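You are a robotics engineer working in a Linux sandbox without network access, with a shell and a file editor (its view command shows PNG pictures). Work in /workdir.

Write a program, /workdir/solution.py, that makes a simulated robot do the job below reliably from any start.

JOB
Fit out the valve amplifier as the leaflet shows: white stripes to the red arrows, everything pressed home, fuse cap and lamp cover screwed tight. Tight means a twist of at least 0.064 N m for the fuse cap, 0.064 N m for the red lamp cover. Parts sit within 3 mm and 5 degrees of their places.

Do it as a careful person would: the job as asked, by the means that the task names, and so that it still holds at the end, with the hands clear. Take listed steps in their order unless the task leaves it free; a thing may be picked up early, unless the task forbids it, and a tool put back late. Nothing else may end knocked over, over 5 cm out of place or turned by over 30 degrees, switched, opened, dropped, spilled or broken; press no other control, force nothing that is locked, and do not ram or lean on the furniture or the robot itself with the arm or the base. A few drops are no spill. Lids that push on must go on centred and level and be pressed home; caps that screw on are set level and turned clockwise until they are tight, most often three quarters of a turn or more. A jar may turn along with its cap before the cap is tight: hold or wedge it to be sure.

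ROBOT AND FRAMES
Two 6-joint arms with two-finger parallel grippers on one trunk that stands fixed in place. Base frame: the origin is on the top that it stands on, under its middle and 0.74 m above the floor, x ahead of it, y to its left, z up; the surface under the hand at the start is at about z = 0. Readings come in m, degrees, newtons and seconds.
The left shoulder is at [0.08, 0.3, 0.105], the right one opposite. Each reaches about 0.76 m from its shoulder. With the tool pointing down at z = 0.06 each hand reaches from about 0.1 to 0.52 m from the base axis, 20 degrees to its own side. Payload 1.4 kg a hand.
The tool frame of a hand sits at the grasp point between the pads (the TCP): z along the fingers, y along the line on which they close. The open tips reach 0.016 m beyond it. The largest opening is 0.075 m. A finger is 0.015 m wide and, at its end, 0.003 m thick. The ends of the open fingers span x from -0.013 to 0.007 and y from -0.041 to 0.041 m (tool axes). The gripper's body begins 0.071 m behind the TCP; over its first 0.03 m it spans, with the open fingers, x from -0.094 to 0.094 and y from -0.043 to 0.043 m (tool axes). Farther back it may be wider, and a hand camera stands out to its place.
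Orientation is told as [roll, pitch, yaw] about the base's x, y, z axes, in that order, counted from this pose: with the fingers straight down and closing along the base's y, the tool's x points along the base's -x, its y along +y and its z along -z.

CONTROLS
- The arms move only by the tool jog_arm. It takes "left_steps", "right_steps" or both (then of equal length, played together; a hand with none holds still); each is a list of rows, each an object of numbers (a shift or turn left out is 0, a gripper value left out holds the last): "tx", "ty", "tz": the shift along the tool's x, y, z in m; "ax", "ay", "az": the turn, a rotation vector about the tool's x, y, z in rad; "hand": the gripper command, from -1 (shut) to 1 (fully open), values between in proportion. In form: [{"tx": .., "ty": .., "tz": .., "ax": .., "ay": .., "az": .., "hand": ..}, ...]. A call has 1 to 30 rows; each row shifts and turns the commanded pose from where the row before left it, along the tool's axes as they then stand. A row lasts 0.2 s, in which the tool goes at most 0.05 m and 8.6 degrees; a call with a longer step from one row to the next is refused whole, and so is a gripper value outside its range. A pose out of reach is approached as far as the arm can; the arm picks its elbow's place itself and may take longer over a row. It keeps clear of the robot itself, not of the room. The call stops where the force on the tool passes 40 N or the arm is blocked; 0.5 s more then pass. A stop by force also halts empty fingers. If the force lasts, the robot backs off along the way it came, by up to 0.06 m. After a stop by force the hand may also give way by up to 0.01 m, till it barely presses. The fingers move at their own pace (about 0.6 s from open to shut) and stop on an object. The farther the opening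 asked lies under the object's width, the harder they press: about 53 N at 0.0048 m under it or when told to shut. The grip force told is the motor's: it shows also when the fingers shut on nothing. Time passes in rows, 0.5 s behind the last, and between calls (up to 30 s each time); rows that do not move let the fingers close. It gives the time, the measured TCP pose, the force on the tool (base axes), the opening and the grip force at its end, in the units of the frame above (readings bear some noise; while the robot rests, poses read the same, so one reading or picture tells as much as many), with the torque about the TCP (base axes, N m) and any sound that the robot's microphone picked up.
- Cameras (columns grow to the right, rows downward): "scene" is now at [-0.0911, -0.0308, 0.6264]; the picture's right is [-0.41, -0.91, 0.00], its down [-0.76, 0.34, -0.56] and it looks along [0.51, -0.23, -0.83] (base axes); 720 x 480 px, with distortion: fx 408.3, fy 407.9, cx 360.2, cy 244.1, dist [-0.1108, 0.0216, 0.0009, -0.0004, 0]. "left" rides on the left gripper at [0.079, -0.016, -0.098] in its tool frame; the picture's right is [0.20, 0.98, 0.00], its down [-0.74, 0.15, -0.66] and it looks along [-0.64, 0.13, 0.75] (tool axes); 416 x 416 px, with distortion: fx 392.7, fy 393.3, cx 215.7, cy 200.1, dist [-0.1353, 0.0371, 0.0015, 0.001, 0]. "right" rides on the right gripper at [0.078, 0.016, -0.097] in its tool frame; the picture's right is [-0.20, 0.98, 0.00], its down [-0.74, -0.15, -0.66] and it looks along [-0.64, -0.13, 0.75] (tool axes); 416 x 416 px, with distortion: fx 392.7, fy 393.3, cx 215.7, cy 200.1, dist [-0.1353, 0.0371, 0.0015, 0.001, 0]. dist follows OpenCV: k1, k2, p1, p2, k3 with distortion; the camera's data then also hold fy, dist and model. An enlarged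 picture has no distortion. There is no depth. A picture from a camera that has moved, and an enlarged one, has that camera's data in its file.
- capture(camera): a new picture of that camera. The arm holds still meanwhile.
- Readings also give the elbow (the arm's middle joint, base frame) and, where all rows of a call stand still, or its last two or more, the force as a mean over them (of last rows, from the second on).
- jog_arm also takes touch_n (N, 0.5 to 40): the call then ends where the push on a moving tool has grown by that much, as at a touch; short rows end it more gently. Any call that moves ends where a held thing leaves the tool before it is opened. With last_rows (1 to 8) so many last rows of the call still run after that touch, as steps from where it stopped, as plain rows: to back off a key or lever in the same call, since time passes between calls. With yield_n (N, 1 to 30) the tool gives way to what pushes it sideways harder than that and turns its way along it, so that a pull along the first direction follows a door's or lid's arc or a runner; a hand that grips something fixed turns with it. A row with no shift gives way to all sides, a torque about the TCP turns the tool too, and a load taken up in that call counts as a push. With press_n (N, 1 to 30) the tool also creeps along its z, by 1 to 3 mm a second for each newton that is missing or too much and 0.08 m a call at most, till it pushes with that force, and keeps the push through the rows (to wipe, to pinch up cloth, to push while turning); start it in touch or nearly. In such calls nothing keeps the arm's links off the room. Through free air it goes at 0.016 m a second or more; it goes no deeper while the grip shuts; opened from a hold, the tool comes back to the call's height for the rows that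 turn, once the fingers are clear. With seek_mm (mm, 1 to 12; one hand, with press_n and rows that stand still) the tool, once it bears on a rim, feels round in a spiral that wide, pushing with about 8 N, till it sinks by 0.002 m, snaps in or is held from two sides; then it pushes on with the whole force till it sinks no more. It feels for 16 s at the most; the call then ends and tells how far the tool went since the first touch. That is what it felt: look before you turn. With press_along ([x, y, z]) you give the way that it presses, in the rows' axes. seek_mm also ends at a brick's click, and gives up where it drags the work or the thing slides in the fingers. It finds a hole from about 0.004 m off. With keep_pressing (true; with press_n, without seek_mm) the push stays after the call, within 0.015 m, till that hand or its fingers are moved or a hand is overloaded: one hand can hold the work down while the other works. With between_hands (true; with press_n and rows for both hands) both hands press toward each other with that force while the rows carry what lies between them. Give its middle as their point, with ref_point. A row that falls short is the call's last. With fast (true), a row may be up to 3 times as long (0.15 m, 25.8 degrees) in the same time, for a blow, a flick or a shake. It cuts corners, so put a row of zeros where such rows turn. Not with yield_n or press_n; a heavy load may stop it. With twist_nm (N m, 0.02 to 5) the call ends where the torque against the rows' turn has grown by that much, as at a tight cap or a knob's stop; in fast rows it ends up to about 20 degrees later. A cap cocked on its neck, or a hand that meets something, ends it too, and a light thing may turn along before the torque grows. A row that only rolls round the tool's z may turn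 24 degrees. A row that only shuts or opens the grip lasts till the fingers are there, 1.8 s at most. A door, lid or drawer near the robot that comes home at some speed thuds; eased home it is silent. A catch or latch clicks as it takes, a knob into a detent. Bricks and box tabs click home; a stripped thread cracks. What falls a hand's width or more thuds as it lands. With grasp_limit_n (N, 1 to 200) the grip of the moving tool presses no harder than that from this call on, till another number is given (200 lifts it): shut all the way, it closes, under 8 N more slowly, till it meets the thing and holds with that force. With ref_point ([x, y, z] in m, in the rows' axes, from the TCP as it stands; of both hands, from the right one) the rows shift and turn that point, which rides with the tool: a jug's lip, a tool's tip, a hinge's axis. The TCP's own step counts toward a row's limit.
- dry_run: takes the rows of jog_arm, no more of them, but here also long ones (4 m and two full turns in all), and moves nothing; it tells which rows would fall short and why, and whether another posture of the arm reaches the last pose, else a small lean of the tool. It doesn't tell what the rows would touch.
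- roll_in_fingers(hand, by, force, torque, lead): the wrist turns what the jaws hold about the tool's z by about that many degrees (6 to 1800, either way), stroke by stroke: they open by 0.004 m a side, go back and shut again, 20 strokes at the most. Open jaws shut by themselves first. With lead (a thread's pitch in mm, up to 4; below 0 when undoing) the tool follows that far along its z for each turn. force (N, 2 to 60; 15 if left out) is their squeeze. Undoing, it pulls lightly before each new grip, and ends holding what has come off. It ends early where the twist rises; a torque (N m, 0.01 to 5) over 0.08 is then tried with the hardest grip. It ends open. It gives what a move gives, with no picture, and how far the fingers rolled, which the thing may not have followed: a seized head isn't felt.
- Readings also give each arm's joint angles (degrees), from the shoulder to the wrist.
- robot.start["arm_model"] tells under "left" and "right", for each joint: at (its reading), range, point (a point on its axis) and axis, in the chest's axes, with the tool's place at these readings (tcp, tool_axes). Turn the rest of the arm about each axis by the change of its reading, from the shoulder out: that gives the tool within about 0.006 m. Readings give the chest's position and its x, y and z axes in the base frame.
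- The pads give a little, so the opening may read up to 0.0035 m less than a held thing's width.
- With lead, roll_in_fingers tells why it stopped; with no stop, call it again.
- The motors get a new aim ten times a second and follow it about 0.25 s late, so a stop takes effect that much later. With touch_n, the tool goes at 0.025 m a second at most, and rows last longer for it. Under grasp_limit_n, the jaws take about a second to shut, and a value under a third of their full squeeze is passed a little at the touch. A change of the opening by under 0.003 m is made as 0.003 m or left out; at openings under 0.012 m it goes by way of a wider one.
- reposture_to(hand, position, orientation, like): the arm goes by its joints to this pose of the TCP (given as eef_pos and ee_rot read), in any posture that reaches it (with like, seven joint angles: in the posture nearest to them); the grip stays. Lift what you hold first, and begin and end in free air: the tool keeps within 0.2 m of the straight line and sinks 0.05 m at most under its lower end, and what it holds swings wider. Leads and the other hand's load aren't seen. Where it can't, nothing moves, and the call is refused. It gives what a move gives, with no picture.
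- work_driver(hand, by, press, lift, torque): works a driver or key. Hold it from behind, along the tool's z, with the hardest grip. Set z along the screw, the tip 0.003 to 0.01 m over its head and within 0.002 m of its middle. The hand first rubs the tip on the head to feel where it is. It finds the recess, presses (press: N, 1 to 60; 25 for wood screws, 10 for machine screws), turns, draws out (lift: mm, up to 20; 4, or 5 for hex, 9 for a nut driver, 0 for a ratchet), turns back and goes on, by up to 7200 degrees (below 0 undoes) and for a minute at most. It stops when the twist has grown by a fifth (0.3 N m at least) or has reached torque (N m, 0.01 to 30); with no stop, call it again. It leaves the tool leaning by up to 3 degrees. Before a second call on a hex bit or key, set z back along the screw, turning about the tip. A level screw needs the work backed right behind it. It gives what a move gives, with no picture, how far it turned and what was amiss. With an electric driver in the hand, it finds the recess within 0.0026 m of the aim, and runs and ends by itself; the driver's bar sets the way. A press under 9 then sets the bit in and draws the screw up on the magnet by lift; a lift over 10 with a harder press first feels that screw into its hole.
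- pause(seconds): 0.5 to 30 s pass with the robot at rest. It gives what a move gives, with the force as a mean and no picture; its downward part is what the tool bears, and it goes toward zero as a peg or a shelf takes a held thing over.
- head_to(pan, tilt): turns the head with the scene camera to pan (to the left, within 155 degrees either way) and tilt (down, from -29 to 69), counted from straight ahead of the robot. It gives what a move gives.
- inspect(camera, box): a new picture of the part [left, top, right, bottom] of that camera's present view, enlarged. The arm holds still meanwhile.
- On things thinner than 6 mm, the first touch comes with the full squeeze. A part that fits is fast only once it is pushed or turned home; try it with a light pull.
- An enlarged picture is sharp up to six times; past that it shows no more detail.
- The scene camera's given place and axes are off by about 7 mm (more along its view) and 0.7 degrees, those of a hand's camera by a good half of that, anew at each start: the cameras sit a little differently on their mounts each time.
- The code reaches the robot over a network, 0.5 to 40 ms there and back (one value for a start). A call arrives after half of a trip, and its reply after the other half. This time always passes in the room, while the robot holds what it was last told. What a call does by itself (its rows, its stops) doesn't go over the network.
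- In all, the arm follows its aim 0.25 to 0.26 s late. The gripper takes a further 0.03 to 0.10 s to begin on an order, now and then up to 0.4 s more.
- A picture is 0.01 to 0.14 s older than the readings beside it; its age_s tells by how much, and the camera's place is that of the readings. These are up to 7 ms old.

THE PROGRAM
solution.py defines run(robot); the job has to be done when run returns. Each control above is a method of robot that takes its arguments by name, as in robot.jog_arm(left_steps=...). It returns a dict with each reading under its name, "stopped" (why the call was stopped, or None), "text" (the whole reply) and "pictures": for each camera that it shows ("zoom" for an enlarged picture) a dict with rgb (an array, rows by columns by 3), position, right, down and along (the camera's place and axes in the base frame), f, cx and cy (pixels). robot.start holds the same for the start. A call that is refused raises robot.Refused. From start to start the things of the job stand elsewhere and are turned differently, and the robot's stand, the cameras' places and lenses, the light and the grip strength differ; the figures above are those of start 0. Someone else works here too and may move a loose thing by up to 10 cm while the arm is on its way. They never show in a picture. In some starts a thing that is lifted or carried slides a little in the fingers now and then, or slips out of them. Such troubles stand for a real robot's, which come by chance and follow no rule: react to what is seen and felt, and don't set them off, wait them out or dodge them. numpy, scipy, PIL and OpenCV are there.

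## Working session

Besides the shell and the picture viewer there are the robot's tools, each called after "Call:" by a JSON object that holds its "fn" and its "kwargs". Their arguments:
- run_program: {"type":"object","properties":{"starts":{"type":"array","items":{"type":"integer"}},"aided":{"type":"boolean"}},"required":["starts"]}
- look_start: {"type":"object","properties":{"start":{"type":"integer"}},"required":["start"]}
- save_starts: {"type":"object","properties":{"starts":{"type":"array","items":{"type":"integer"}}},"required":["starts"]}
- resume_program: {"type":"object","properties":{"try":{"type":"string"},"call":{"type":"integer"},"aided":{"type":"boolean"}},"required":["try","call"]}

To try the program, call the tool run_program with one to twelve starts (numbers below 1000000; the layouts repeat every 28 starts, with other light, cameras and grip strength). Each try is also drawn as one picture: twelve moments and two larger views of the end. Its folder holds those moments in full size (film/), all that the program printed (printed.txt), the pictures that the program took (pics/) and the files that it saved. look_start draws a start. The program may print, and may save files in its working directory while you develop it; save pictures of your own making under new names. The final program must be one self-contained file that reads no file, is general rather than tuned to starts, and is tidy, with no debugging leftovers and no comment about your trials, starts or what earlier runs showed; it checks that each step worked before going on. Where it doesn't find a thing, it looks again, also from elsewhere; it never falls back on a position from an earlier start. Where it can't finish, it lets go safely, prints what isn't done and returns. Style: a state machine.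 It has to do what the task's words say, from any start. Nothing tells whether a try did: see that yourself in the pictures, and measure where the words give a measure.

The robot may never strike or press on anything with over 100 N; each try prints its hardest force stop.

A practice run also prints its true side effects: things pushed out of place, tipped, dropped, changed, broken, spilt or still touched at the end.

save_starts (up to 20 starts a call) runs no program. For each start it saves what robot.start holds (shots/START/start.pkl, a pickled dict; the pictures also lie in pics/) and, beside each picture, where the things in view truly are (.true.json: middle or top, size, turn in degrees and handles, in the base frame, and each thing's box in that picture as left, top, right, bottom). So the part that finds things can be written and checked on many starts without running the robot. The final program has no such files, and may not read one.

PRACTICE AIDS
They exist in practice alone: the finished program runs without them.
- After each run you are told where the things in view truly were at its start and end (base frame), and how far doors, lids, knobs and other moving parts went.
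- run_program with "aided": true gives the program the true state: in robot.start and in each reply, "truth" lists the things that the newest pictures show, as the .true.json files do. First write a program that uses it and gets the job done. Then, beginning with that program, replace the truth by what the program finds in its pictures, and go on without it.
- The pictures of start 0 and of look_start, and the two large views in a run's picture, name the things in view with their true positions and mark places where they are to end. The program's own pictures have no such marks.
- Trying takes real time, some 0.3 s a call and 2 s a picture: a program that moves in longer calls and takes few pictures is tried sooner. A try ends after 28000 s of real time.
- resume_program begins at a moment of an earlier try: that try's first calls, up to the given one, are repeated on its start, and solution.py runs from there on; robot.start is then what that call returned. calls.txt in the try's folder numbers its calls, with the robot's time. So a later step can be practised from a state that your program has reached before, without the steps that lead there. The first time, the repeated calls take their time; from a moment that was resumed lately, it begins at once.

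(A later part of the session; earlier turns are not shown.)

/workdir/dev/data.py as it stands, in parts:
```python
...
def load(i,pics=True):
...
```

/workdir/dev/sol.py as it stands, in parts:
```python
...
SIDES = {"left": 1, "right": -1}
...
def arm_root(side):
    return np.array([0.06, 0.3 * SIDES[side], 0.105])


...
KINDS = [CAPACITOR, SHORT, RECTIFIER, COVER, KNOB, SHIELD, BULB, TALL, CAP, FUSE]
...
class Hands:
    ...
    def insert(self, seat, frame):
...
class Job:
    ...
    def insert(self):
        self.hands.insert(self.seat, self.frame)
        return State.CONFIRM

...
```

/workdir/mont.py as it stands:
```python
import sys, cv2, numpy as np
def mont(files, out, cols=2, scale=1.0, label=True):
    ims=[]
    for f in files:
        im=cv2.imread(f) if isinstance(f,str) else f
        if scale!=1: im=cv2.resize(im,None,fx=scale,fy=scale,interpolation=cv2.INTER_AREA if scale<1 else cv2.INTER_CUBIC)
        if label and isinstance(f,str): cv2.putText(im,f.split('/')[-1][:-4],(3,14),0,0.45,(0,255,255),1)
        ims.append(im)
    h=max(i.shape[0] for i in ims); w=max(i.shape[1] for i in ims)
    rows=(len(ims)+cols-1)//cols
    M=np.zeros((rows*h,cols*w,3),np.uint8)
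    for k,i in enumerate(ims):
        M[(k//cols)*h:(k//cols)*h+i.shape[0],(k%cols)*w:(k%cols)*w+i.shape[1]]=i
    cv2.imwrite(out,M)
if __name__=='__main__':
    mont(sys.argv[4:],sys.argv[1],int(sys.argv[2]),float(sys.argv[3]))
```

```bash
cd /workdir; cat src/60_vision.py; ls runs/028_start7/pics | head -100 | tr '\n' ' '
```

```text
# ----------------------------------------------------------------------------
# Finding the parts in pictures
# ----------------------------------------------------------------------------

PALETTE = {
    "mat": [(40, 56, 79), (30, 43, 62), (58, 82, 116)],
    "dim": [(23, 31, 42), (14, 20, 28)],
    "wood": [(132, 112, 84), (85, 71, 52), (170, 146, 110)],
    "blue": [(37, 62, 115), (19, 35, 72), (55, 92, 170), (85, 118, 190)],
    "black": [(22, 22, 24), (10, 10, 11), (33, 34, 36), (30, 27, 23)],
    "brown": [(84, 54, 42), (52, 33, 25), (115, 76, 58)],
    "red": [(110, 36, 35), (62, 14, 14), (150, 55, 53), (92, 22, 22)],
    "cloth": [(114, 56, 54), (70, 33, 32)],
    "cream": [(125, 122, 112), (88, 86, 78), (185, 181, 168)],
    "metal": [(98, 100, 105), (150, 153, 160), (215, 218, 228)],
    "smoke": [(51, 56, 62), (62, 62, 64)],
    "brass": [(44, 43, 21), (95, 65, 20)],
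}
BLENDS = {"grey": ("black", "smoke", "metal"), "inside": ("black", "smoke"), "dark": ("red", "black", "brown"),
          "pale": ("cream", "metal"), "steel": ("cream", "metal", "smoke"), "glass": ("dim", "wood"),
          "ground": ("mat", "dim", "wood")}
COLOURS = list(PALETTE) + list(BLENDS)
VIEW_STEP, FACE_SAMPLES, EDGE_SAMPLES = 10 * DEG, 110, 130
LEAST_MATCH, DOUBTFUL = 0.2, 0.7
END_ON = np.cos(27 * DEG)


def colour_place(rgb):
    """Coordinates in which shading moves a colour little."""
    log = np.log(np.asarray(rgb, np.float32) + 8)
    return np.stack([log[..., 0] - log[..., 1], log[..., 2] - log[..., 1], 0.25 * log.mean(-1)], -1) / 0.06


@functools.cache
def colour_table():
    """For each colour of 64 steps a channel, how much it is of each named colour (0 to 255)."""
    places = colour_place(np.indices((64, 64, 64)).reshape(3, -1).T * 4 + 2)
    misses = np.array([np.min([np.sum((places - shade) ** 2, 1) for shade in colour_place(shades)], 0) for shades in PALETTE.values()])
    shares = np.exp((misses.min(0) - misses) / (2 + misses.min(0)))
    shares = dict(zip(PALETTE, shares / shares.sum(0)))
    return np.array([255 * sum(shares[name] for name in BLENDS.get(colour, [colour])) for colour in COLOURS]).astype(np.uint8)


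def white_balance(picture, chassis, screens):
    """Gains that give the mat its own colour, or None where too little of it shows."""
    pixels = np.stack(np.meshgrid(*[np.linspace(4, size - 5, 30) for size in picture.size]), -1).reshape(-1, 2)
    places = picture.on_level(pixels, 0.001)
    bare = (picture.rays(pixels)[:, 2] < 0) & on_mat(chassis, places) & ~screens.hide(picture.frame[:3, 3], places)
    colours = sample(cv2.blur(picture.rgb, (7, 7)), pixels[bare]).astype(float)
    blueness = colour_place(colours) @ (-1, 1, 0)
    colours = colours[(blueness > 5) & (blueness < 14)]
    return np.divide(PALETTE["mat"][0], np.median(colours, axis=0)) if len(colours) > 60 else None


class Sight:
    """A picture sorted by colour, with the known things that stand in its way."""

    def __init__(self, picture, gains, screens):
        self.picture, self.screens = picture, screens
        self.rgb = cv2.GaussianBlur(picture.rgb * np.float32(gains), (0, 0), 0.7)
        steps = np.minimum(self.rgb, 255).astype(np.int32) >> 2
        self.shares = colour_table()[:, steps @ (4096, 64, 1)].reshape(-1, picture.size[0])
        self.tones = np.sqrt(self.rgb)

    @property
    def eye(self):
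        return self.picture.frame[:3, 3]

    def layer(self, colour):
        height = self.picture.size[1]
        return self.shares[COLOURS.index(colour) * height:][:height]

    def share(self, pixels, colours):
        """How much the pixels are of these colours, which are given by their numbers."""
        inside = np.clip(pixels, 0, self.picture.size - 1)
        inside[..., 1] += colours * self.picture.size[1]
        return sample(self.shares, inside) / np.float32(255)

    def sees(self, points):
        return self.picture.holds(self.picture.project(points), 2) & ~self.screens.hide(self.eye, points)

    def edge_scores(self, points, outward, colours, width):
        """How clearly a colour ends at these points."""
        step = outward * max(width, 1.3 * self.picture.scale_at(points.reshape(-1, 3)[0]))
        inner, outer = self.picture.project(points - step), self.picture.project(points + step)
        contrast = np.linalg.norm(sample(self.tones, inner) - sample(self.tones, outer), axis=-1)
        inner_share = self.share(inner, colours)
        return 0.5 * (inner_share - self.share(outer, colours)) + 0.5 * np.tanh(contrast / 2.5) * (0.4 + 0.6 * inner_share)


@functools.cache
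def part_view(kind, step):
    """Samples of a part as seen from its +x side, at so many steps from its axis.

    Each row holds a point, the outward way there and the colour's number; first come samples of faces, then of edges.
    """
    cell = kind.length / 200
    rings = []
    for (z0, r0, _), (z1, r1, colour) in zip(kind.look, kind.look[1:]):
        if colour is None and z1 < z0:
            continue
        count = 2 + int(np.hypot(z1 - z0, r1 - r0) * MM / cell * 1.5)
        rings += [(z * MM, r * MM, COLOURS.index(colour) if colour else -1) for z, r in np.linspace((z0, r0), (z1, r1), count)]
    z, radius, colours = np.array(rings).T[..., None]
    around = np.linspace(0, 2 * np.pi, int(10 * kind.radius / cell))
    table = np.stack(np.broadcast_arrays(radius * np.cos(around), radius * np.sin(around), z, colours), -1).reshape(-1, 4)
    axes = axis_turn(1, step * VIEW_STEP)
    seen = table[:, :3] @ axes
    order = np.argsort(seen[:, 2] - (table[:, 3] == COLOURS.index("glass")), kind="stable")
    cells = np.round((seen[order, :2] - seen[:, :2].min(0)) / cell).astype(int) + 6
    index = np.full(cells.max(0) + 7, -1)
    index[cells[:, 0], cells[:, 1]] = order
    labels = np.where(index < 0, -2, table[index, 3])
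    faces, edges = [], []
    for colour in np.unique(labels[labels >= 0]):
        patch = cv2.medianBlur((labels == colour).astype(np.uint8), 3)
        rim = (patch > cv2.erode(patch, np.ones((3, 3)))) & (labels == colour)
        rim &= cv2.dilate((labels == -1).astype(np.uint8), np.ones((5, 5))) == 0
        slope = unit(-np.stack(np.gradient(cv2.GaussianBlur(patch.astype(np.float32), (0, 0), 2)), -1)) @ axes.T[:2]
        faces.append(np.insert(table[index[labels == colour]], [3, 3, 3], 0, axis=1))
        edges.append(np.column_stack([table[index[rim], :3] + 0.4 * cell * slope[rim], slope[rim], table[index[rim], 3]]))
    chance, faces, edges = np.random.default_rng(step), np.concatenate(faces), np.concatenate(edges)
    return np.concatenate([chance.choice(rows, count, replace=len(rows) < count)
                           for rows, count in ((faces, FACE_SAMPLES), (edges if len(edges) else faces, EDGE_SAMPLES))])


def agreement(sight, kind, feet, axes, width, alike=True):
    """How well poses of a part agree with a picture, and how much of each shows; poses that are alike share one view."""
    toward = unit(sight.eye - feet - axes * kind.length / 2)
    side = unit(np.cross(axes, toward))
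    steps = np.round(np.arccos(np.clip(np.sum(toward * axes, -1), -1, 1)) / VIEW_STEP).astype(int)
    view = np.array([part_view(kind, step) for step in (steps[:1] if alike else steps)])
    turns = np.stack([np.cross(side, axes), side, axes], -2)
    points, colours = feet[:, None] + view[..., :3] @ turns, view[..., 6]
    faces, edges = np.s_[:, :FACE_SAMPLES], np.s_[:, FACE_SAMPLES:]
    shows = sight.sees(points[:len(view)])
    face_scores = (1.5 * sight.share(sight.picture.project(points[faces]), colours[faces]) - 0.5) * shows[faces]
    edge_scores = sight.edge_scores(points[edges], view[edges][..., 3:6] @ turns, colours[edges], width) * shows[edges]
    return 0.4 * face_scores.mean(1) + 0.6 * edge_scores.mean(1), 0.4 * shows[faces].mean(1) + 0.6 * shows[edges].mean(1)


def climb(score, spread, rounds=7, count=70):
    """The offsets that score best, by drawing ever closer round the best so far; the score is also told how close."""
    chance, best, scatter = np.random.default_rng(0), np.zeros(len(spread)), np.diag(spread)
    for turn in range(rounds):
        draws = chance.normal(size=(count // 2, len(best))) @ scatter
        draws = best + np.concatenate([0 * draws[:1], draws, -draws])
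        leaders = draws[np.argsort(-score(draws, 0.6 ** turn))[:count // 8]]
        best = leaders.mean(0)
        scatter = np.linalg.cholesky(0.6 * np.atleast_2d(np.cov(leaders.T)) + np.diag(np.square(spread)) * (0.45 * 0.6 ** turn) ** 2).T
    return best


def fit_part(sights, kind, poses, spread, reach, rounds=7):
    """The best foot and axis among those that a function makes of offsets."""
    def score(offsets, closeness):
        feet, axes = poses(offsets)
        stray = 0.002 * np.sum((offsets / spread) ** 2, 1)
        return sum(agreement(sight, kind, feet, axes, reach * closeness)[0] for sight in sights) - stray

    feet, axes = poses(climb(score, spread, rounds)[None])
    return feet[0], axes[0]


def fit_resting(sights, bench, kind, foot, axis, reach):
    """Fits a part that stands or lies about there."""
    middle = foot + axis * kind.length / 2
    if abs(axis[2]) > 0.8:
        def poses(offsets):
            return foot + np.pad(offsets, ((0, 0), (0, 1))), np.tile(axis, (len(offsets), 1))
        return fit_part(sights, kind, poses, [reach, reach], reach / 2)

    def poses(offsets):
        return bench.laid(kind, middle + offsets * (1, 1, 0), heading(axis) + offsets[:, 2])
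    return fit_part(sights, kind, poses, [reach, reach, 2.5 * reach / kind.length], reach / 2)


def bare_share(sight, bench, part):
    """The share of a part's outline beyond which the mat or a board shows, of that where one of them should."""
    pixels = sight.picture.project(part.corners())
    if pixels.min() < -2000:
        return 0.0
    outline = pixels[ConvexHull(pixels).vertices]
    lengths = np.cumsum(np.linalg.norm(outline - np.roll(outline, 1, 0), axis=1))
    outline = np.column_stack([np.interp(np.arange(40) / 40 * lengths[-1], lengths, row, period=lengths[-1]) for row in outline.T])
    outline += unit(outline - pixels.mean(0)) * 0.004 / sight.picture.scale_at(part.middle)
    shows = sight.sees(bench.ground(sight, outline))
    return (np.sum(sight.share(outline, COLOURS.index("ground"))[shows]) + 2) / (np.sum(shows) + 6)


def quality_of(sight, bench, part):
    """How surely a picture shows this part: it has to match, to be mostly in view and to stand out from the ground."""
    score, shown = agreement(sight, part.kind, part.frame[None, :3, 3], part.frame[None, :3, 2], 0.0008)
    return float(score[0] / max(shown[0], 0.8) * np.clip((bare_share(sight, bench, part) - 0.2) / 0.55, 0, 1))


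def spots(sight, bench, kind):
    """Pixels round which a picture has the kind's mark colour in front of open ground, outside of the known parts."""
    picture, layer = sight.picture, sight.layer(kind.mark[0]).astype(np.float32)
    for outline in (picture.project(part.corners()) for part in bench.parts if part.sure):
        if outline.min() > -2000:
            cv2.fillConvexPoly(layer, cv2.convexHull(np.round(outline).astype(np.int32)), 0)
    level = picture.on_level(picture.size / 2, kind.radius)[0]
    size = max(3, int(0.8 * min(kind.radius, 0.011) / min(picture.scale_at(level), 0.002)) | 1)
    patches = cv2.GaussianBlur(layer, (0, 0), size / 2.5) + cv2.GaussianBlur(layer, (0, 0), size) / 2
    rows, columns = np.nonzero((patches == cv2.dilate(patches, np.ones((2 * size + 1, 2 * size + 1)))) & (patches > 140))
    pixels = np.column_stack([columns, rows]).astype(float)
    pixels = pixels[picture.holds(pixels, 1.5 * size)]
    if not len(pixels):
        return pixels
    places = bench.ground(sight, pixels)
    ring = circle(16) @ picture.frame[:3, :3].T
    around = picture.project(places[:, None] + ring * (kind.radius + min(kind.length / 2, 0.018)))
    bare = sight.share(around, COLOURS.index("ground")).mean(1)
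    return pixels[(picture.rays(pixels)[:, 2] < 0) & on_mat(bench.chassis, places) & sight.sees(places) & (bare > 0.15)]


def likelihood(kind, feet, axes):
    """A penalty for ways of resting that a part would hardly come to."""
    upright, lying = axes[..., 2] > 0.8, abs(axes[..., 2]) <= 0.8
    if kind.stripe:
        usual = lying | upright & (feet[..., 2] > 0.004)
    else:
        usual = upright if kind in (KNOB, CAP, BULB, FUSE) else lying
    return np.where(usual, 0.0, -0.12)


def explain(sight, bench, kind, pixel, solids):
    """The part that best explains a spot of its mark colour, or None."""
    mark = kind.mark[1] * MM
    level = circle(24)
    tops = np.array([0.0, TRAY_TOP, RACK_TOP])
    places = np.concatenate([sight.picture.on_level(pixel, kind.radius + top) for top in tops])
    misfits = abs(bench.level_at(places) - tops)
    places = places[misfits == misfits.min()]
    slides = (-0.026, -0.013, 0, 0.013, 0.026) if kind in (SHIELD, CAPACITOR) else (0,)
    middles = np.concatenate([place + level * (kind.length / 2 - mark + slide) for place in places for slide in slides])
    feet, axes = bench.laid(kind, middles, np.resize(heading(level), len(middles)))
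    for upright in (True, False) if kind in (SHIELD, KNOB, CAPACITOR, CAP) else (True,):
        for height in (mark - kind.length / 4, mark, mark + kind.length / 4):
            ground = bench.stood(kind, sight.picture.on_level(pixel, height)[0])[0][2]
            foot, axis = bench.stood(kind, sight.picture.on_level(pixel, ground + height)[0], upright)
            feet, axes = np.vstack([feet, foot]), np.vstack([axes, axis])
    scores, shown = agreement(sight, kind, feet, axes, 0.25 * kind.radius, alike=False)
    cores = feet[:, None] + axes[:, None] * np.array([0.35, 0.5, 0.8])[:, None] * kind.length
    scores += likelihood(kind, feet, axes)
    scores[(gaps(solids, cores, 0.4 * kind.radius, floor=False) < 0) | (shown < 0.4)] = -1
    fits = []
    while len(fits) < 3 and scores.max() > max([0.2] + [0.6 * part.quality for part in fits]):
        best = np.argmax(scores)
        foot, axis = fit_resting([sight], bench, kind, feet[best], axes[best], 0.3 * kind.radius + 0.001)
        fits.append(Part(kind, resting_frame(foot, axis)))
        fits[-1].quality = quality_of(sight, bench, fits[-1]) + likelihood(kind, foot, axis)
        scores[axes @ axes[best] > 0.8] = -1
    return max(fits, key=lambda part: part.quality, default=None)


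def overlap(first, second):
    cores = first.point(np.array([0.2, 0.5, 0.8]) * first.kind.length)
    return gaps(second.solids(), cores, 0.5 * first.kind.radius, floor=False) < 0


def find_parts(sights, bench, kinds):
    """Parts of these kinds that show and do not overlap, best first."""
    solids, found = bench.fixtures() + [solid for part in bench.parts if part.sure for solid in part.solids()], []
    for kind in kinds:
        seeds = [(sight, pixel) for sight in sights for pixel in spots(sight, bench, kind)]
        for sight, pixel in sorted(seeds, key=lambda seed: np.max(abs(seed[1] / seed[0].picture.size - 0.5))):
            sure = [solid for part in found if part.quality > part.kind.least + 0.05 for solid in part.solids()]
            ray = np.linspace(*bench.ground(sight, pixel[None]), *sight.picture.on_level(pixel, 0.1), 30)
            if gaps(sure, ray, 0.002, floor=False) > 0:
                part = explain(sight, bench, kind, pixel, solids)
                if part and part.quality > LEAST_MATCH:
                    part.quality = min(refit(sight, bench, part, 0.1 * kind.radius + 0.0012), 2.2 * part.quality)
                    if part.quality > DOUBTFUL * kind.least:
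                        found.append(part)
    kept = []
    for part in sorted(found, key=lambda part: -part.quality / part.kind.least * part.kind.length ** 0.3):
        if not any(overlap(part, other) or overlap(other, part) for other in kept):
            kept.append(part)
    return kept


def study(sight, part):
    """Learns what a picture tells of a valve's stripe or of a shield's closed end."""
    if part.kind.stripe:
        find_stripe(sight, part)
    if part.kind is SHIELD and not part.oriented:
        find_closed_end(sight, part)


def find_stripe(sight, part):
    """Turns a valve's frame to its stripe, or to where that can still be; returns whether it shows."""
    ring, step = circle(len(STRIPE_ANGLES)) @ part.frame[:3, :3].T, STRIPE_ANGLES[1]
    points = part.point(np.linspace(*part.kind.stripe, 9) * MM)[:, None] + 0.0143 * ring
    shows = sight.sees(points)
    if part.kind is CAPACITOR:
        shows &= ~Screens([part.solids()[1].corners()]).hide(sight.eye, points)
    facing = np.where(shows.sum(0) >= 4, ring @ unit(sight.eye - points.mean((0, 1))), 0.0)
    white = sample(sight.rgb, sight.picture.project(points)).min(-1)
    ridges = np.ma.median(np.ma.array(white - np.maximum(np.roll(white, 4, 1), np.roll(white, -4, 1)), mask=~shows), 0).filled(0)
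    ridges = np.where(facing > 0.25, ridges, 0.0)
    best = np.argmax(ridges)
    found = ridges[best] > 30
    if found:
        offsets = np.arange(-4, 5)
        weights = np.maximum(ridges.take(best + offsets, mode="wrap") - ridges[best] / 3, 0)
        turn, part.stripe_seen = best + offsets @ weights / weights.sum(), True
        part.no_stripe[:] = False
    else:
        bare = facing > 0.45
        part.no_stripe = bare if np.all(part.no_stripe | bare) else part.no_stripe | bare
        turn = 0
        if part.no_stripe[0]:
            apart = abs(wrap(STRIPE_ANGLES[:, None] - STRIPE_ANGLES[part.no_stripe])).min(1)
            turn, part.stripe_seen = np.argmax(apart), False
            part.no_stripe = np.roll(part.no_stripe, -turn)
    part.frame = part.frame @ spun(turn * step)
    return found


def find_closed_end(sight, part):
    """Puts a shield the right way round if its nearer end shows: the closed one has a small hole."""
    facing = unit(sight.eye - part.middle) @ part.frame[:3, 2]
    face = part.frame @ pose(place=(0, 0, SHIELD.length * (facing > 0)))
    if abs(facing) < 0.35 or not sight.sees(apply(face, 0.011 * circle(8) + 0.001 * np.sign(facing) * UP)).all():
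        return
    centres = level_grid((-0.008, 0.008), (-0.008, 0.008), 0.0, 0.0007).reshape(-1, 1, 3)
    rings = [sample(sight.tones, sight.picture.project(apply(face, centres + radius * circle(20)))) for radius in (0.0038, 0.0061, 0.0087, 0.011)]
    inner, rim, outer = np.linalg.norm(np.diff(rings, axis=0), axis=-1)
    hole = np.percentile(rim - np.maximum(inner, outer), 35, axis=1).max()
    if not 0.2 < hole < 0.5:
        if (hole > 0.3) != (facing > 0):
            part.move_to(part.point(SHIELD.length), -part.frame[:3, 2])
        part.oriented = True


def rack_holes(sight, rack, reach=0.024):
    """The holes of the rack that show within a reach of where they are expected, and their pixels."""
    picture, step = sight.picture, 0.0008
    grid = level_grid((-0.14, 0.14), (-0.08, 0.08), RACK_TOP, step)
    red = sample(sight.rgb[..., 0], picture.project(apply(rack, grid))) + 1
    wood = cv2.morphologyEx(red, cv2.MORPH_CLOSE, cv2.getStructuringElement(cv2.MORPH_ELLIPSE, (37, 37)))
    drawing = pattern(0.0145, step, 1, [(0, 0, 0.0105, 0)])
    match = cv2.matchTemplate(np.pad(np.clip(red / wood, 0.65, 0.9), len(drawing) // 2, mode="edge"), drawing, cv2.TM_CCOEFF_NORMED)
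    holes, pixels = [], []
    for hole in np.insert(RACK_HOLES, 2, RACK_TOP, axis=1):
        score, cell = peak_of(np.where(np.linalg.norm(grid - hole, axis=-1) < reach + 0.003, match, -1)) or (0, np.zeros(2))
        centre = grid[0, 0] + np.append(cell, 0) * step
        rim = picture.project(apply(rack, centre + 0.011 * circle(12)))
        if score > 0.9 and np.linalg.norm(centre - hole) < reach and picture.holds(rim, 0).all():
            holes.append(hole)
            pixels.append(picture.project(apply(rack, centre)))
    return np.reshape(holes, (-1, 3)), np.reshape(pixels, (-1, 2))


def find_fuse(sights, bench):
    """The fuse where it stands in one of the tray's stands, or None."""
    found = []
    for foot, sight in itertools.product(apply(bench.tray, np.insert(FUSE_STANDS, 2, TRAY_TOP, axis=1)), sights):
        if sight.sees(foot + 0.025 * UP):
            fuse = Part(FUSE, pose(place=foot))
            fuse.quality = refit(sight, bench, fuse)
            found.append(fuse)
    return max((fuse for fuse in found if fuse.quality > DOUBTFUL * FUSE.least), key=lambda fuse: fuse.quality, default=None)


def fit_outline(sights, frame, corners_for, colour):
    """Shifts and turns a flat-standing thing until its outline, which depends on the eye, meets the pictures."""
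    shares = np.linspace(0.06, 0.94, 24)[:, None, None]

    def score(offsets, closeness):
        frames = frame @ pose(axis_turn(2, offsets[:, 2]), offsets * (1, 1, 0))
        total = 0
        for sight in sights:
            starts, ends, outward = corners_for(apply(inverse(frame), sight.eye))
            points = apply(frames, (starts + shares * (ends - starts)).reshape(-1, 3))
            shows = sight.sees(points[0])
            if shows.any():
                ways = np.tile(outward, (len(shares), 1))[shows] @ frame[:3, :3].T
                total = total + sight.edge_scores(points[:, shows], ways, COLOURS.index(colour), 0.02 * closeness).sum(1)
        return total - 0.01 * np.sum(offsets ** 2, 1)

    return frame @ flat_pose(*climb(score, [0.018, 0.018, 3 * DEG], 9))


def board_outline(half, top):
    def corners_for(eye):
        outward = np.array([(1, 0, 0), (0, 1, 0), (-1, 0, 0), (0, -1, 0)])
        middles, sideways = outward * (*half, 0), np.cross(UP, outward) * (*half, 0)
        middles[:, 2] = np.where(np.sum((eye - middles) * outward, 1) > 0, 0, top)
        return middles - sideways, middles + sideways, outward
    return corners_for


def leaflet_outline(eye):
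    rise = axis_turn(1, LEAFLET_LEAN)[:, 2]
    left, right = np.array([0, LEAFLET_HALF, 0]), np.array([0, -LEAFLET_HALF, 0])
    top = rise * LEAFLET_HEIGHT
    return (np.array([left, right, left, left + top]), np.array([left + top, right + top, right, right + top]),
            np.array([(0, 1, 0), (0, -1, 0), -rise, rise]))
000_left.json 000_left.png 000_right.json 000_right.png 000_scene.json 000_scene.png 005_scene.json 005_scene.png 006_zoom.json 006_zoom.png 008_left.json 008_left.png 010_left.json 010_left.png 013_left.json 013_left.png 015_left.json 015_left.png 017_left.json 017_left.png 020_left.json 020_left.png 022_right.json 022_right.png 025_right.json 025_right.png 027_right.json 027_right.png 030_right.json 030_right.png 032_right.json 032_right.png 034_right.json 034_right.png 037_scene.json 037_scene.png 038_zoom.json 038_zoom.png 039_zoom.json 039_zoom.png 040_zoom.json 040_zoom.png 042_scene.json 042_scene.png 043_zoom.json 043_zoom.png 044_zoom.json 044_zoom.png 045_zoom.json 045_zoom.png 047_scene.json 047_scene.png 048_zoom.json 048_zoom.png 049_zoom.json 049_zoom.png 050_zoom.json 050_zoom.png 052_scene.json 052_scene.png 053_zoom.json 053_zoom.png 054_zoom.json 054_zoom.png 055_zoom.json 055_zoom.png 057_scene.json 057_scene.png 058_zoom.json 058_zoom.png 059_zoom.json 059_zoom.png 060_zoom.json 060_zoom.png 063_right.json 063_right.png 065_right.json 065_right.png 068_right.json 068_right.png 070_right.json 070_right.png 073_right.json 073_right.png 075_right.json 075_right.png 079_left.json 079_left.png 083_right.json 083_right.png 086_right.json 086_right.png 088_right.json 088_right.png 091_right.json 091_right.png 093_right.json 093_right.png 095_right.json 095_right.png 
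```

```bash
cd /workdir; rm -f /tmp/a.png; P=runs/028_start7/pics; python3 mont.py /tmp/a.png 4 0.62 $P/037_scene.png $P/038_zoom.png $P/039_zoom.png $P/040_zoom.png $P/063_right.png $P/065_right.png $P/068_right.png $P/070_right.png $P/073_right.png $P/075_right.png $P/083_right.png $P/086_right.png
```

```text
(no output)
```

View /tmp/a.png

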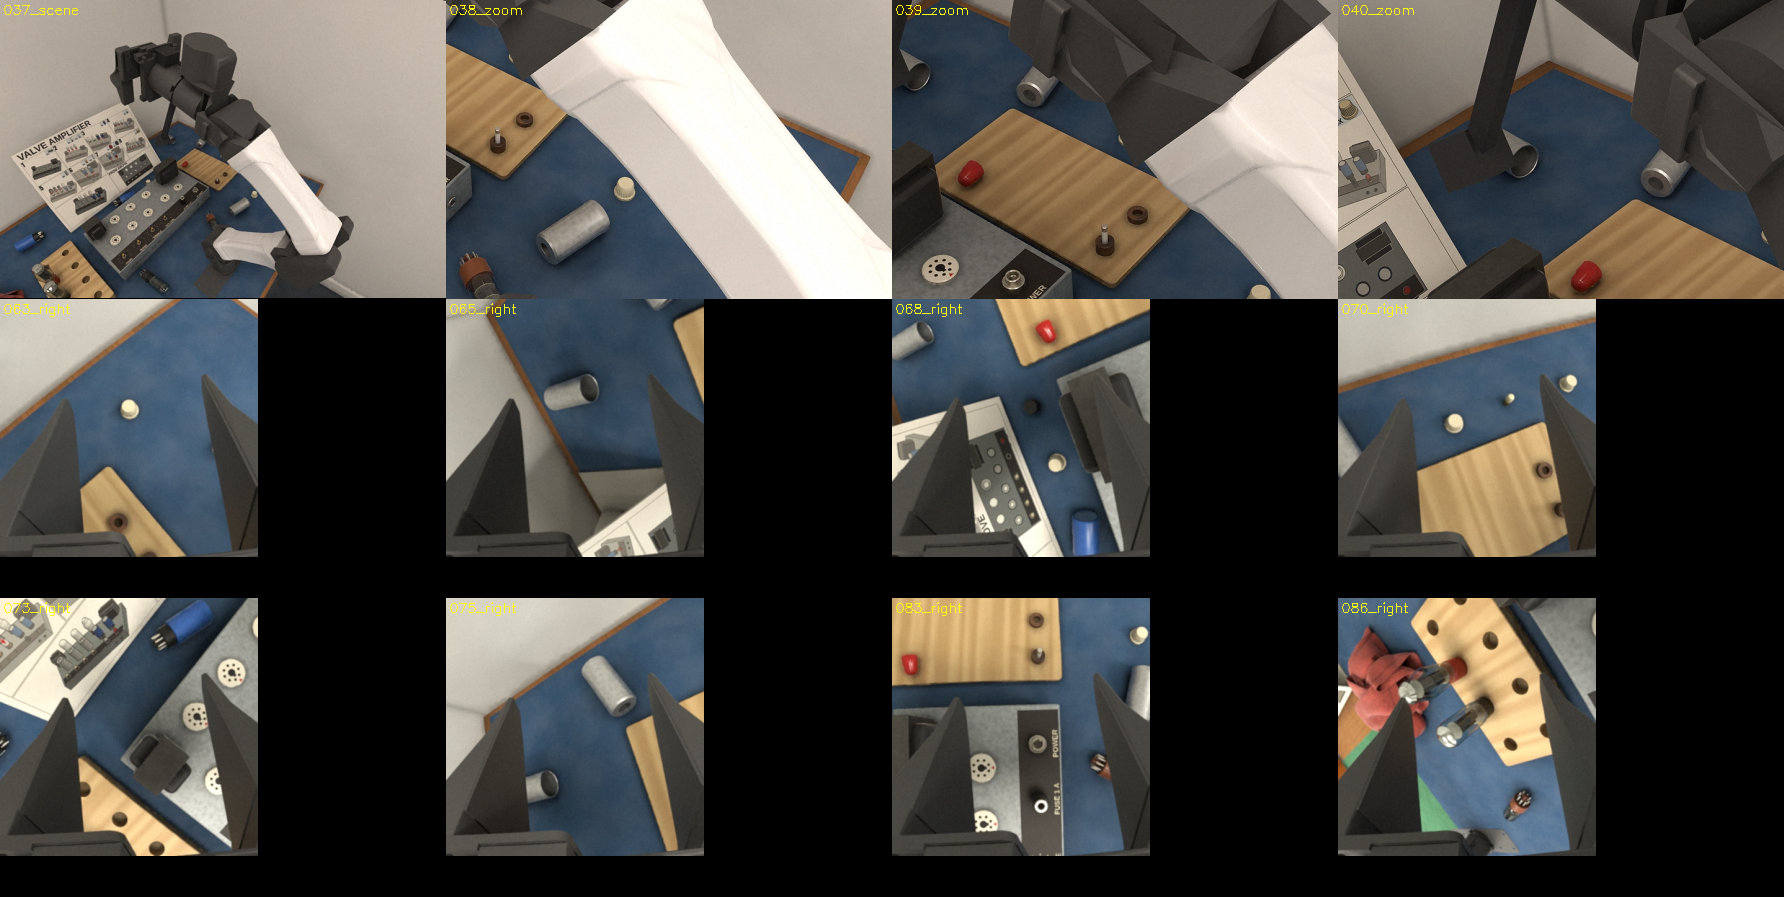

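```bash
cd /workdir; sed -n '1,40p;684,715p;776,786p;896,1000p' runs/028_start3/log.txt | cut -c1-190 | grep -v "^ *[0-9]* *level\|cpu [0-9.]* $"
```

```text
  49    rack scene n 8 True el 56 d [2.9 0.6] 0.1 cam moved [0.7 0.2 0.8] [ 0.  -0.1 -0. ]
  49 survey cpu 23.7 [('blue capacitor', 1), ('cream knob', 2), ('pilot bulb', 1), ('tall valve', 1), ('fuse cap', 1)] unseen 1035
  75 search cpu 1.1 [('blue capacitor', 1), ('cream knob', 2), ('pilot bulb', 1), ('tall valve', 1)] unseen 896
  78 search cpu 1.4 [('blue capacitor', 1), ('cream knob', 2), ('tall valve', 1)] unseen 795
  81 search cpu 0.7 [('blue capacitor', 1), ('cream knob', 1), ('tall valve', 1)] unseen 673
  83 search cpu 1.3 [('cream knob', 1)] unseen 597
  86 search cpu 0.7 [('cream knob', 1)] unseen 536
  89 search cpu 0.9 [('cream knob', 1)] unseen 457
  92 search cpu 0.6 [('cream knob', 1)] unseen 442
  96 search cpu 0.5 [('cream knob', 1)] unseen 429
 102 search cpu 1.3 [('cream knob', 1)] unseen 377
 107 search cpu 0.7 [('cream knob', 1)] unseen 269
 113 search cpu 0.5 [('cream knob', 1)] unseen 253
 118 search cpu 0.8 [('cream knob', 1)] unseen 246
 122 search cpu 0.9 [('cream knob', 1)] unseen 197
 122 search cpu 0.1 [('cream knob', 1)] unseen 163
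 122 choose cpu 1.0 === blue capacitor at [124.1  35.3  18.3] stands 0 may_seat 0 cost 3.7 right
 126    check #1 q 0.67 moved [ 1.9 -0.8 -0.1] stripe 0 or 1 err [-0.4  0.6  2.4] tyaw 147/58 ttilt 90
 132    check #2 q 0.91 moved [-0.3  1.6 -0.7] stripe 0 or 1 err [-0.8  2.3  1.6] tyaw 147/58 ttilt 90
 135    take w 31.9 miss [ 1.1  0.1 -0.7] F [-3.7 -0.6  1.7] g 54.1
 137    inhand #3 q 0.70 reg 0 stripe 0 d [ 0.  -1.9 -0.4] [-0.5  0.1 -0. ] foot [104.8   0.8  46.4] err [-2.1  1.3  0.4] tyaw 148/58 ttilt 90
 144 carry cpu 1.0 -> lay [-179.3 -319.2   17. ] toolz [  -0.1   -0.7 -100. ]
 144    inhand #4 q 0.69 reg 0 stripe 0 d [0.6 0.1 0.7] [ 0.3 -0.2 -0. ] foot [-182.2 -318.4   39.5] err [ 1.3 -2.7  3.5] tyaw -92/-180 ttilt 90
 150 choose cpu 1.9 === tall valve at [-237.4  344.6   15.5] stands 0 may_seat 1 cost 3.0 left
 158    check #5 q 0.45 moved [ 2.9  6.  -0.9] stripe 0 or 1 err [-0.4  0.5 -0.5] tyaw -157/113 ttilt 90
 162    check #6 q 0.48 moved [ 1.4 -0.   2.4] stripe 0 or 1 err [1.1 0.5 0.7] tyaw -157/113 ttilt 90
 165    ! jog_arm left hand out of reach, approached as far as the arm can: row 3 (row 3: the arm would meet the robot's body; short by 0.003 m and 0.0 degrees)
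 165      rows [[84, -32, 150, 32, 98, 14]]
 166 TROUBLE in grasp : a pose is out of the left arm's reach
 167 search cpu 0.0 [('cream knob', 1)] unseen 162
 167 choose cpu 1.6 === tall valve at [137.6 186.8  17.1] stands 0 may_seat 1 cost 4.4 right
 172    check #7 q 0.51 moved [-2.  -6.8 -0.8] stripe 0 or 1 err [-2.3 -0.1  1.2] tyaw -122/150 ttilt 90
1457 carry cpu 0.1 -> SEAT [ -63.7 -148.    57. ] toolz [ 21.4 -36.6 -90.6]
1457    inhand #170 q 0.71 reg 0 stripe 1 d [-0.1 -2.2  2.2] [ 0.1 -0.5 -0. ] foot [ -59.7 -148.9   95.1] err [-0.1  1.2  1.1] tyaw -43/-152 ttilt 8
1457    holder [ -62.8 -149.    55.5] d [ 0.8 -1.1  0. ]
1458    inhand #171 q 0.69 reg 0 stripe 1 d [ 0.2 -0.2  0. ] [ 0.  -0.1 -0. ] foot [ -58.8 -148.6   92.9] err [-0.3  0.5  1.9] tyaw -42/-152 ttilt 8
1458    holder [ -63.  -149.2   55.5] d [-0.2 -0.1  0. ]
1465    hover miss [-0.   0.8  0.9]
1470    push 4.0 foot [ -64.3 -148.5   65.1] F [-0.1 -1.1  0.2]
1471    slide [-0.9  0.5  0. ] -> True foot [ -63.5 -148.6   63.1] aim [ -63.  -149.2   57. ]
1473    push 5 foot [ -63.8 -148.2   62.6] F [-1.2 -0.9  3. ]
1474    push 10 foot [ -64.7 -148.1   60.8] F [-0.3 -1.4  4.4]
1474 TROUBLE in insert : the pilot bulb does not go home
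1479 carry cpu 0.1 -> SEAT [ -63.7 -148.    57. ] toolz [ 28.2  30.3 -91. ]
1479    inhand #172 q 0.69 reg 5 stripe 1 d [-0.3 -0.5 -0.6] [-0.2  0.1 -0. ] foot [ -62.2 -145.8   92.1] err [-0.7 -0.7  1.1] tyaw 62/-47 ttilt 9
1479    holder [ -62.7 -147.5   55.5] d [1.  0.5 0. ]
1483    hover miss [-0.1 -0.6 -0.6]
1488    push 4.0 foot [ -64.3 -147.2   63.2] F [-0.3 -1.2  0.1]
1489    slide [-0.8  0.6  0. ] -> True foot [ -63.5 -147.4   62.1] aim [ -62.7 -147.5   57. ]
1490    push 5 foot [ -63.8 -147.3   61.8] F [-0.6 -1.2  2.1]
1492    push 10 foot [ -64.3 -147.5   61.6] F [-0.9  0.3  5.7]
1492 TROUBLE in insert : the pilot bulb does not go home
1496 carry cpu 0.2 -> SEAT [ -63.7 -148.    57. ] toolz [-10.  -41.  -90.7]
1496    inhand #173 q 0.67 reg 0 stripe 1 d [-0.   0.3  0.2] [ 0.1 -0.2 -0. ] foot [ -62.2 -148.2   92.8] err [ 1.4 -0.3  0.8] tyaw -88/164 ttilt 9
1496    holder [ -63.1 -150.1   55.5] d [ 0.5 -2.1  0. ]
1503    hover miss [ 0.6 -0.1 -0.4]
1508    push 4.0 foot [ -63.7 -148.7   63.5] F [ 0.7 -1.8  2.3]
1510    slide [-0.9  0.5  0. ] -> True foot [ -63.2 -148.6   62.6] aim [ -63.1 -150.1   57. ]
1511    push 5 foot [ -63.3 -148.3   61.6] F [ 3.7 -2.7  3.3]
1512    push 10 foot [ -63.8 -148.    59.6] F [-0.9 -1.7  3.9]
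1515    CONFIRM #174 pilot bulb q 0.76 d [ 0.2 -0.1  0.1] tilt 1.9 err [ 0.3 -2.1  0. ] tyaw -91/164 ttilt 0 
1669 carry cpu 0.2 -> stand [   0.  -168.    55.5] toolz [ 43.   69.1 -58.1]
1669    inhand #188 q 0.71 reg 0 stripe 1 d [0.6 0.5 1.6] [-5.6  0.  -0. ] foot [  -1.3 -167.2   77.2] err [-0.4 -0.1  0.7] tyaw -143/149 ttilt 8
1670    inhand #189 q 0.69 reg 0 stripe 1 d [ 0.  -0.1  0. ] [-0.2  0.  -0. ] foot [   0.8 -166.4   73.5] err [0.3 0.6 1. ] tyaw -143/149 ttilt 3
1675 choose cpu 1.2 === red lamp cover at [   0. -168.   68.] stands 1 may_seat 1 cost 0.7 right
1679    check #190 q 0.00 moved [0. 0. 0.] stripe 0 or 1 err [-0.6 -3.   0. ] tyaw -143/149 ttilt 0
1679 TROUBLE in approach : the red lamp cover does not show from above the hold
1685 search cpu 0.6 [('cream knob', 1)] unseen 96
1688 search cpu 0.7 [('cream knob', 1)] unseen 88
1690 search cpu 0.2 [('cream knob', 1)] unseen 84
1947    slide [-0.9 -0.3  0. ] -> False foot [-61.4  48.1  67.8] aim [-63.6  46.6  59. ]
1947    inhand #214 q 0.90 reg 10 stripe 1 d [0.  0.4 0.4] [ 0.1 -0.1 -0. ] foot [-61.6  47.7  68.5] err [ 1.8 -2.4 -2. ] tyaw 101/163 ttilt 1
1947    holder [-63.1  45.4  55.5] d [0. 0. 0.]
1950    hover miss [-0.1 -0.5 -0.6]
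1955    push 4.0 foot [-62.5  43.5  59.9] F [0.6 0.9 2. ]
1955    slide [ 0.9  0.3 -0. ] -> True foot [-62.2  43.6  59.6] aim [-62.7  44.2  59. ]
1957    push 9.0 foot [-63.3  43.9  58.7] F [1.4 0.4 7.6]
1958    ! jog_arm heard: snap
1958    push 18.0 foot [-63.9  44.5  56.8] F [ 0.5 -2.  15.5]
1961    CONFIRM #215 cream knob q 0.85 d [-0.4 -0.3 -0. ] tilt 0.7 err [ 0.3 -0.6 -0.5] tyaw 101/163 ttilt 0 
1961 choose cpu 3.4 === cream knob at [-228.1  -99.5    9.6] stands 0 may_seat 1 cost 10.3 right
1970    check #216 q 0.58 moved [ 0.1 -0.4  0.2] stripe 0 or 1 err [-1.8 -2.7  0.8] tyaw -27/-107 ttilt 0
1970    would not reach right [-18.4]
1970 TROUBLE in approach : there is no hold on the cream knob
1970 search cpu 0.0 [] unseen 75
1970    would not reach right [-25.9]
1970    would not reach right [-26.6]
1970    would not reach right [-39.9]
1970    would not reach right [-34.4]
1970    would not reach right [-25.]
1970    would not reach right [-28.2]
1970    would not reach right [-41.9]
1970    would not reach right [-33.5]
1970    would not reach right [-38.3]
1970    would not reach right [-45.4]
1970    would not reach right [-27.9]
1970    would not reach right [-42.8]
1970    would not reach right [-32.5]
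1970    would not reach right [-32.6]
1970    would not reach right [-25.8]
1970    would not reach right [-45.]
1970    would not reach right [-46.7]
1970    would not reach right [-36.6]
1970 choose cpu 3.5 === cream knob at [-228.2  -99.8    9.8] stands 0 may_seat 1 cost 10.5 right
1992    check #217 q 0.00 moved [0. 0. 0.] stripe 0 or 1 err [-1.8 -2.7  0.8] tyaw -27/-107 ttilt 0
1992    GIVE UP cream knob [-228.2  -99.8    9.8]
1992 TROUBLE in approach : no cream knob shows where it was expected
1999 search cpu 0.1 [('cream knob', 1)] unseen 74
1999 search cpu 0.0 [('cream knob', 1)] unseen 74
2011    rack scene n 8 True el 56 d [2.8 0.6] -0.1 cam moved [0.6 0.2 0.7] [ 0.  -0.1 -0. ]
2011 survey cpu 3.8 [('cream knob', 1)] unseen 911
2017 search cpu 0.2 [('cream knob', 1)] unseen 775
2019 search cpu 0.2 [('cream knob', 1)] unseen 680
2021 search cpu 0.2 [('cream knob', 1)] unseen 556
2023 search cpu 0.3 [('cream knob', 1)] unseen 497
2026 search cpu 0.2 [('cream knob', 1)] unseen 431
2028 search cpu 0.2 [('cream knob', 1)] unseen 391
2033 search cpu 0.5 [('cream knob', 1)] unseen 362
2036 search cpu 0.2 [('cream knob', 1)] unseen 345
2042 search cpu 0.3 [('cream knob', 1)] unseen 332
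2046 search cpu 0.6 [('cream knob', 1)] unseen 253
2052 search cpu 0.3 [('cream knob', 1)] unseen 185
2054 search cpu 0.2 [('cream knob', 1)] unseen 181
2060 search cpu 0.3 [('cream knob', 1)] unseen 127
2066 search cpu 0.2 [('cream knob', 1)] unseen 114
2066 search cpu 0.1 [('cream knob', 1)] unseen 79
2066    would not reach right [-26.5]
2066    would not reach right [-25.2]
2066 choose cpu 4.0 === cream knob at [-227.9 -100.     9.5] stands 0 may_seat 1 cost 10.3 right
2077    check #218 q 0.00 moved [0. 0. 0.] stripe 0 or 0 err [-1.4 -3.   0.5] tyaw -27/-104 ttilt 0
2077    GIVE UP cream knob [-227.9 -100.     9.5]
2077 TROUBLE in approach : no cream knob shows where it was expected
2083 search cpu 0.2 [('cream knob', 1)] unseen 73
2083 search cpu 0.0 [('cream knob', 1)] unseen 73
2095    rack scene n 8 True el 56 d [2.6 0.4] -0.1 cam moved [0.6 0.2 0.7] [ 0.  -0.1 -0. ]
2095 survey cpu 4.1 [('cream knob', 1)] unseen 928
2102 search cpu 0.2 [('cream knob', 1)] unseen 767
2103 search cpu 0.2 [('cream knob', 1)] unseen 668
2105 search cpu 0.2 [('cream knob', 1)] unseen 522
2108 search cpu 0.3 [('cream knob', 1)] unseen 462
2111 search cpu 0.2 [('cream knob', 1)] unseen 424
2113 search cpu 0.2 [('cream knob', 1)] unseen 404
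2119 search cpu 0.4 [('cream knob', 1)] unseen 378
2125 search cpu 0.2 [('cream knob', 1)] unseen 360
2130 search cpu 0.3 [('cream knob', 1)] unseen 345
2133 search cpu 0.3 [('cream knob', 1)] unseen 329
2137 search cpu 0.4 [('cream knob', 1)] unseen 250
2142 search cpu 0.7 [('cream knob', 1)] unseen 244
2146 search cpu 0.3 [('cream knob', 1)] unseen 239
2152 search cpu 0.3 [('cream knob', 1)] unseen 184
2155 search cpu 0.8 [('cream knob', 1)] unseen 118
2155 search cpu 0.1 [('cream knob', 1)] unseen 83
2159 END real 2036 cpu 317
```

```bash
cd /workdir; rm -f /tmp/a.png; P=runs/028_start3/m; python3 mont.py /tmp/a.png 4 0.5 $P/216.jpg $P/217.jpg $P/218.jpg $P/190.jpg; python3 - <<'E'
import pickle,numpy as np,sys
sys.path.insert(0,'dev')
from sol import *
np.set_printoptions(precision=0,suppress=True)
L=pickle.load(open('dev/layouts.pkl','rb'))
# parts nearest to the arm roots / mast
rows=[]
for i in range(28):
    d=L[i]
    for n,f in d['parts']:
        k={k.name:k for k in KINDS}[n]; m=f[:3,3]+f[:3,2]*k.length/2
        dist=[np.linalg.norm((m-arm_root(s))[:2]) for s in SIDES]+[np.linalg.norm(m[:2])]
        if min(dist)<0.15: rows.append((min(dist),i,n,m[:2]*1000,np.array(dist)*1000,abs(f[2,2])>.8))
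for r in sorted(rows,key=lambda r:r[0]): print(*r[1:])
print(arm_root('right'))
E
```

```text
17 cream knob [ 132. -291.] [595.  73. 320.] True
1 cream knob [ 144. -321.] [627.  87. 352.] True
12 cream knob [ 146. -321.] [627.  89. 353.] True
5 fuse cap [ 134. -352.] [656.  90. 377.] True
8 tall valve [149. 279.] [ 91. 586. 316.] False
3 cream knob [ 114. -375.] [677.  92. 392.] True
19 short valve [151. 280.] [ 93. 587. 318.] False
8 cream knob [ 152. -282.] [589.  94. 320.] True
6 short valve [ 134. -232.] [537. 100. 268.] False
7 short valve [100. -17.] [320. 286. 101.] False
26 fuse cap [ 161. -287.] [596. 102. 329.] True
8 pilot bulb [ 83. -62.] [363. 239. 104.] True
9 short valve [ 88. -63.] [364. 239. 108.] False
5 short valve [133. 219.] [109. 524. 256.] False
12 short valve [154. 243.] [110. 551. 288.] False
23 tall valve [ 94. -58.] [360. 244. 110.] False
5 blue capacitor [ 25. 109.] [194. 410. 112.] False
2 fuse cap [ 145. -227.] [534. 112. 269.] True
0 short valve [ 126. -209.] [513. 112. 244.] False
17 short valve [ 143. -223.] [530. 113. 265.] False
12 cream knob [ 143. -378.] [683. 114. 404.] True
4 cream knob [ 137. -215.] [521. 115. 255.] True
15 short valve [86. 77.] [225. 378. 115.] False
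10 red lamp cover [ 177. -300.] [611. 117. 348.] False
6 cream knob [ 179. -291.] [603. 119. 342.] True
9 cream knob [ 145. -216.] [523. 120. 260.] True
0 red lamp cover [ 130. -398.] [702. 120. 419.] False
8 blue capacitor [153. 378.] [121. 684. 408.] False
20 red lamp cover [ 183. -293.] [606. 123. 345.] False
25 short valve [79. 95.] [206. 395. 124.] False
22 tall valve [  45. -116.] [416. 185. 124.] False
1 short valve [  55. -114.] [414. 186. 127.] False
5 rectifier valve [122. -35.] [341. 272. 127.] False
15 short valve [ 175. -246.] [558. 127. 302.] False
18 rectifier valve [127. -12.] [319. 296. 128.] False
3 tall valve [106.  72.] [233. 375. 128.] False
24 short valve [183. 262.] [129. 575. 320.] False
17 short valve [ 77. 104.] [197. 404. 129.] False
25 short valve [ 171. -233.] [544. 130. 289.] False
11 tall valve [113.  64.] [242. 368. 130.] False
1 short valve [122. -45.] [351. 262. 130.] False
1 pilot bulb [ 111. -420.] [722. 130. 434.] True
14 fuse cap [ 182. -348.] [659. 131. 393.] True
6 blue capacitor [130. -17.] [325. 292. 131.] False
24 tall valve [126. 186.] [132. 490. 225.] False
13 short valve [122.  50.] [258. 355. 132.] False
27 tall valve [ 163. -217.] [527. 132. 271.] False
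0 pilot bulb [ 181. -356.] [667. 133. 399.] True
24 cream knob [ 153. -204.] [513. 134. 255.] True
9 fuse cap [ 191. -267.] [582. 135. 328.] True
8 fuse cap [ 125. -181.] [485. 136. 220.] True
7 short valve [ 169. -384.] [693. 138. 420.] False
2 short valve [136.  22.] [288. 331. 138.] False
18 short valve [ 190. -348.] [661. 139. 396.] False
13 cream knob [ 121. -426.] [729. 140. 443.] True
24 tall valve [140.  -2.] [312. 309. 140.] False
12 pilot bulb [112. -88.] [391. 218. 142.] True
3 short valve [ 191. -360.] [673. 144. 408.] False
23 tall valve [ 50. 156.] [144. 456. 164.] False
15 cream knob [ 180. -381.] [691. 145. 421.] True
2 tall valve [161. 404.] [145. 711. 435.] False
5 valve shield [  50. -154.] [454. 146. 162.] False
26 tall valve [127.  73.] [237. 379. 146.] False
10 short valve [  92. -114.] [415. 189. 146.] False
8 tall valve [125. 168.] [147. 472. 209.] False
23 pilot bulb [ 207. -290.] [608. 147. 356.] True
17 tall valve [132.  66.] [245. 373. 148.] False
12 cream knob [ 124. -167.] [471. 148. 208.] True
19 blue capacitor [158. 411.] [148. 718. 440.] False
22 short valve [ 202. -343.] [658. 148. 398.] False
5 short valve [ 145. -178.] [485. 149. 230.] False
14 cream knob [ 192. -231.] [547. 149. 300.] True
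12 red lamp cover [ 191. -228.] [544. 149. 297.] False
19 valve shield [ 164. -192.] [503. 150. 253.] False
[ 0. -0.  0.]
```

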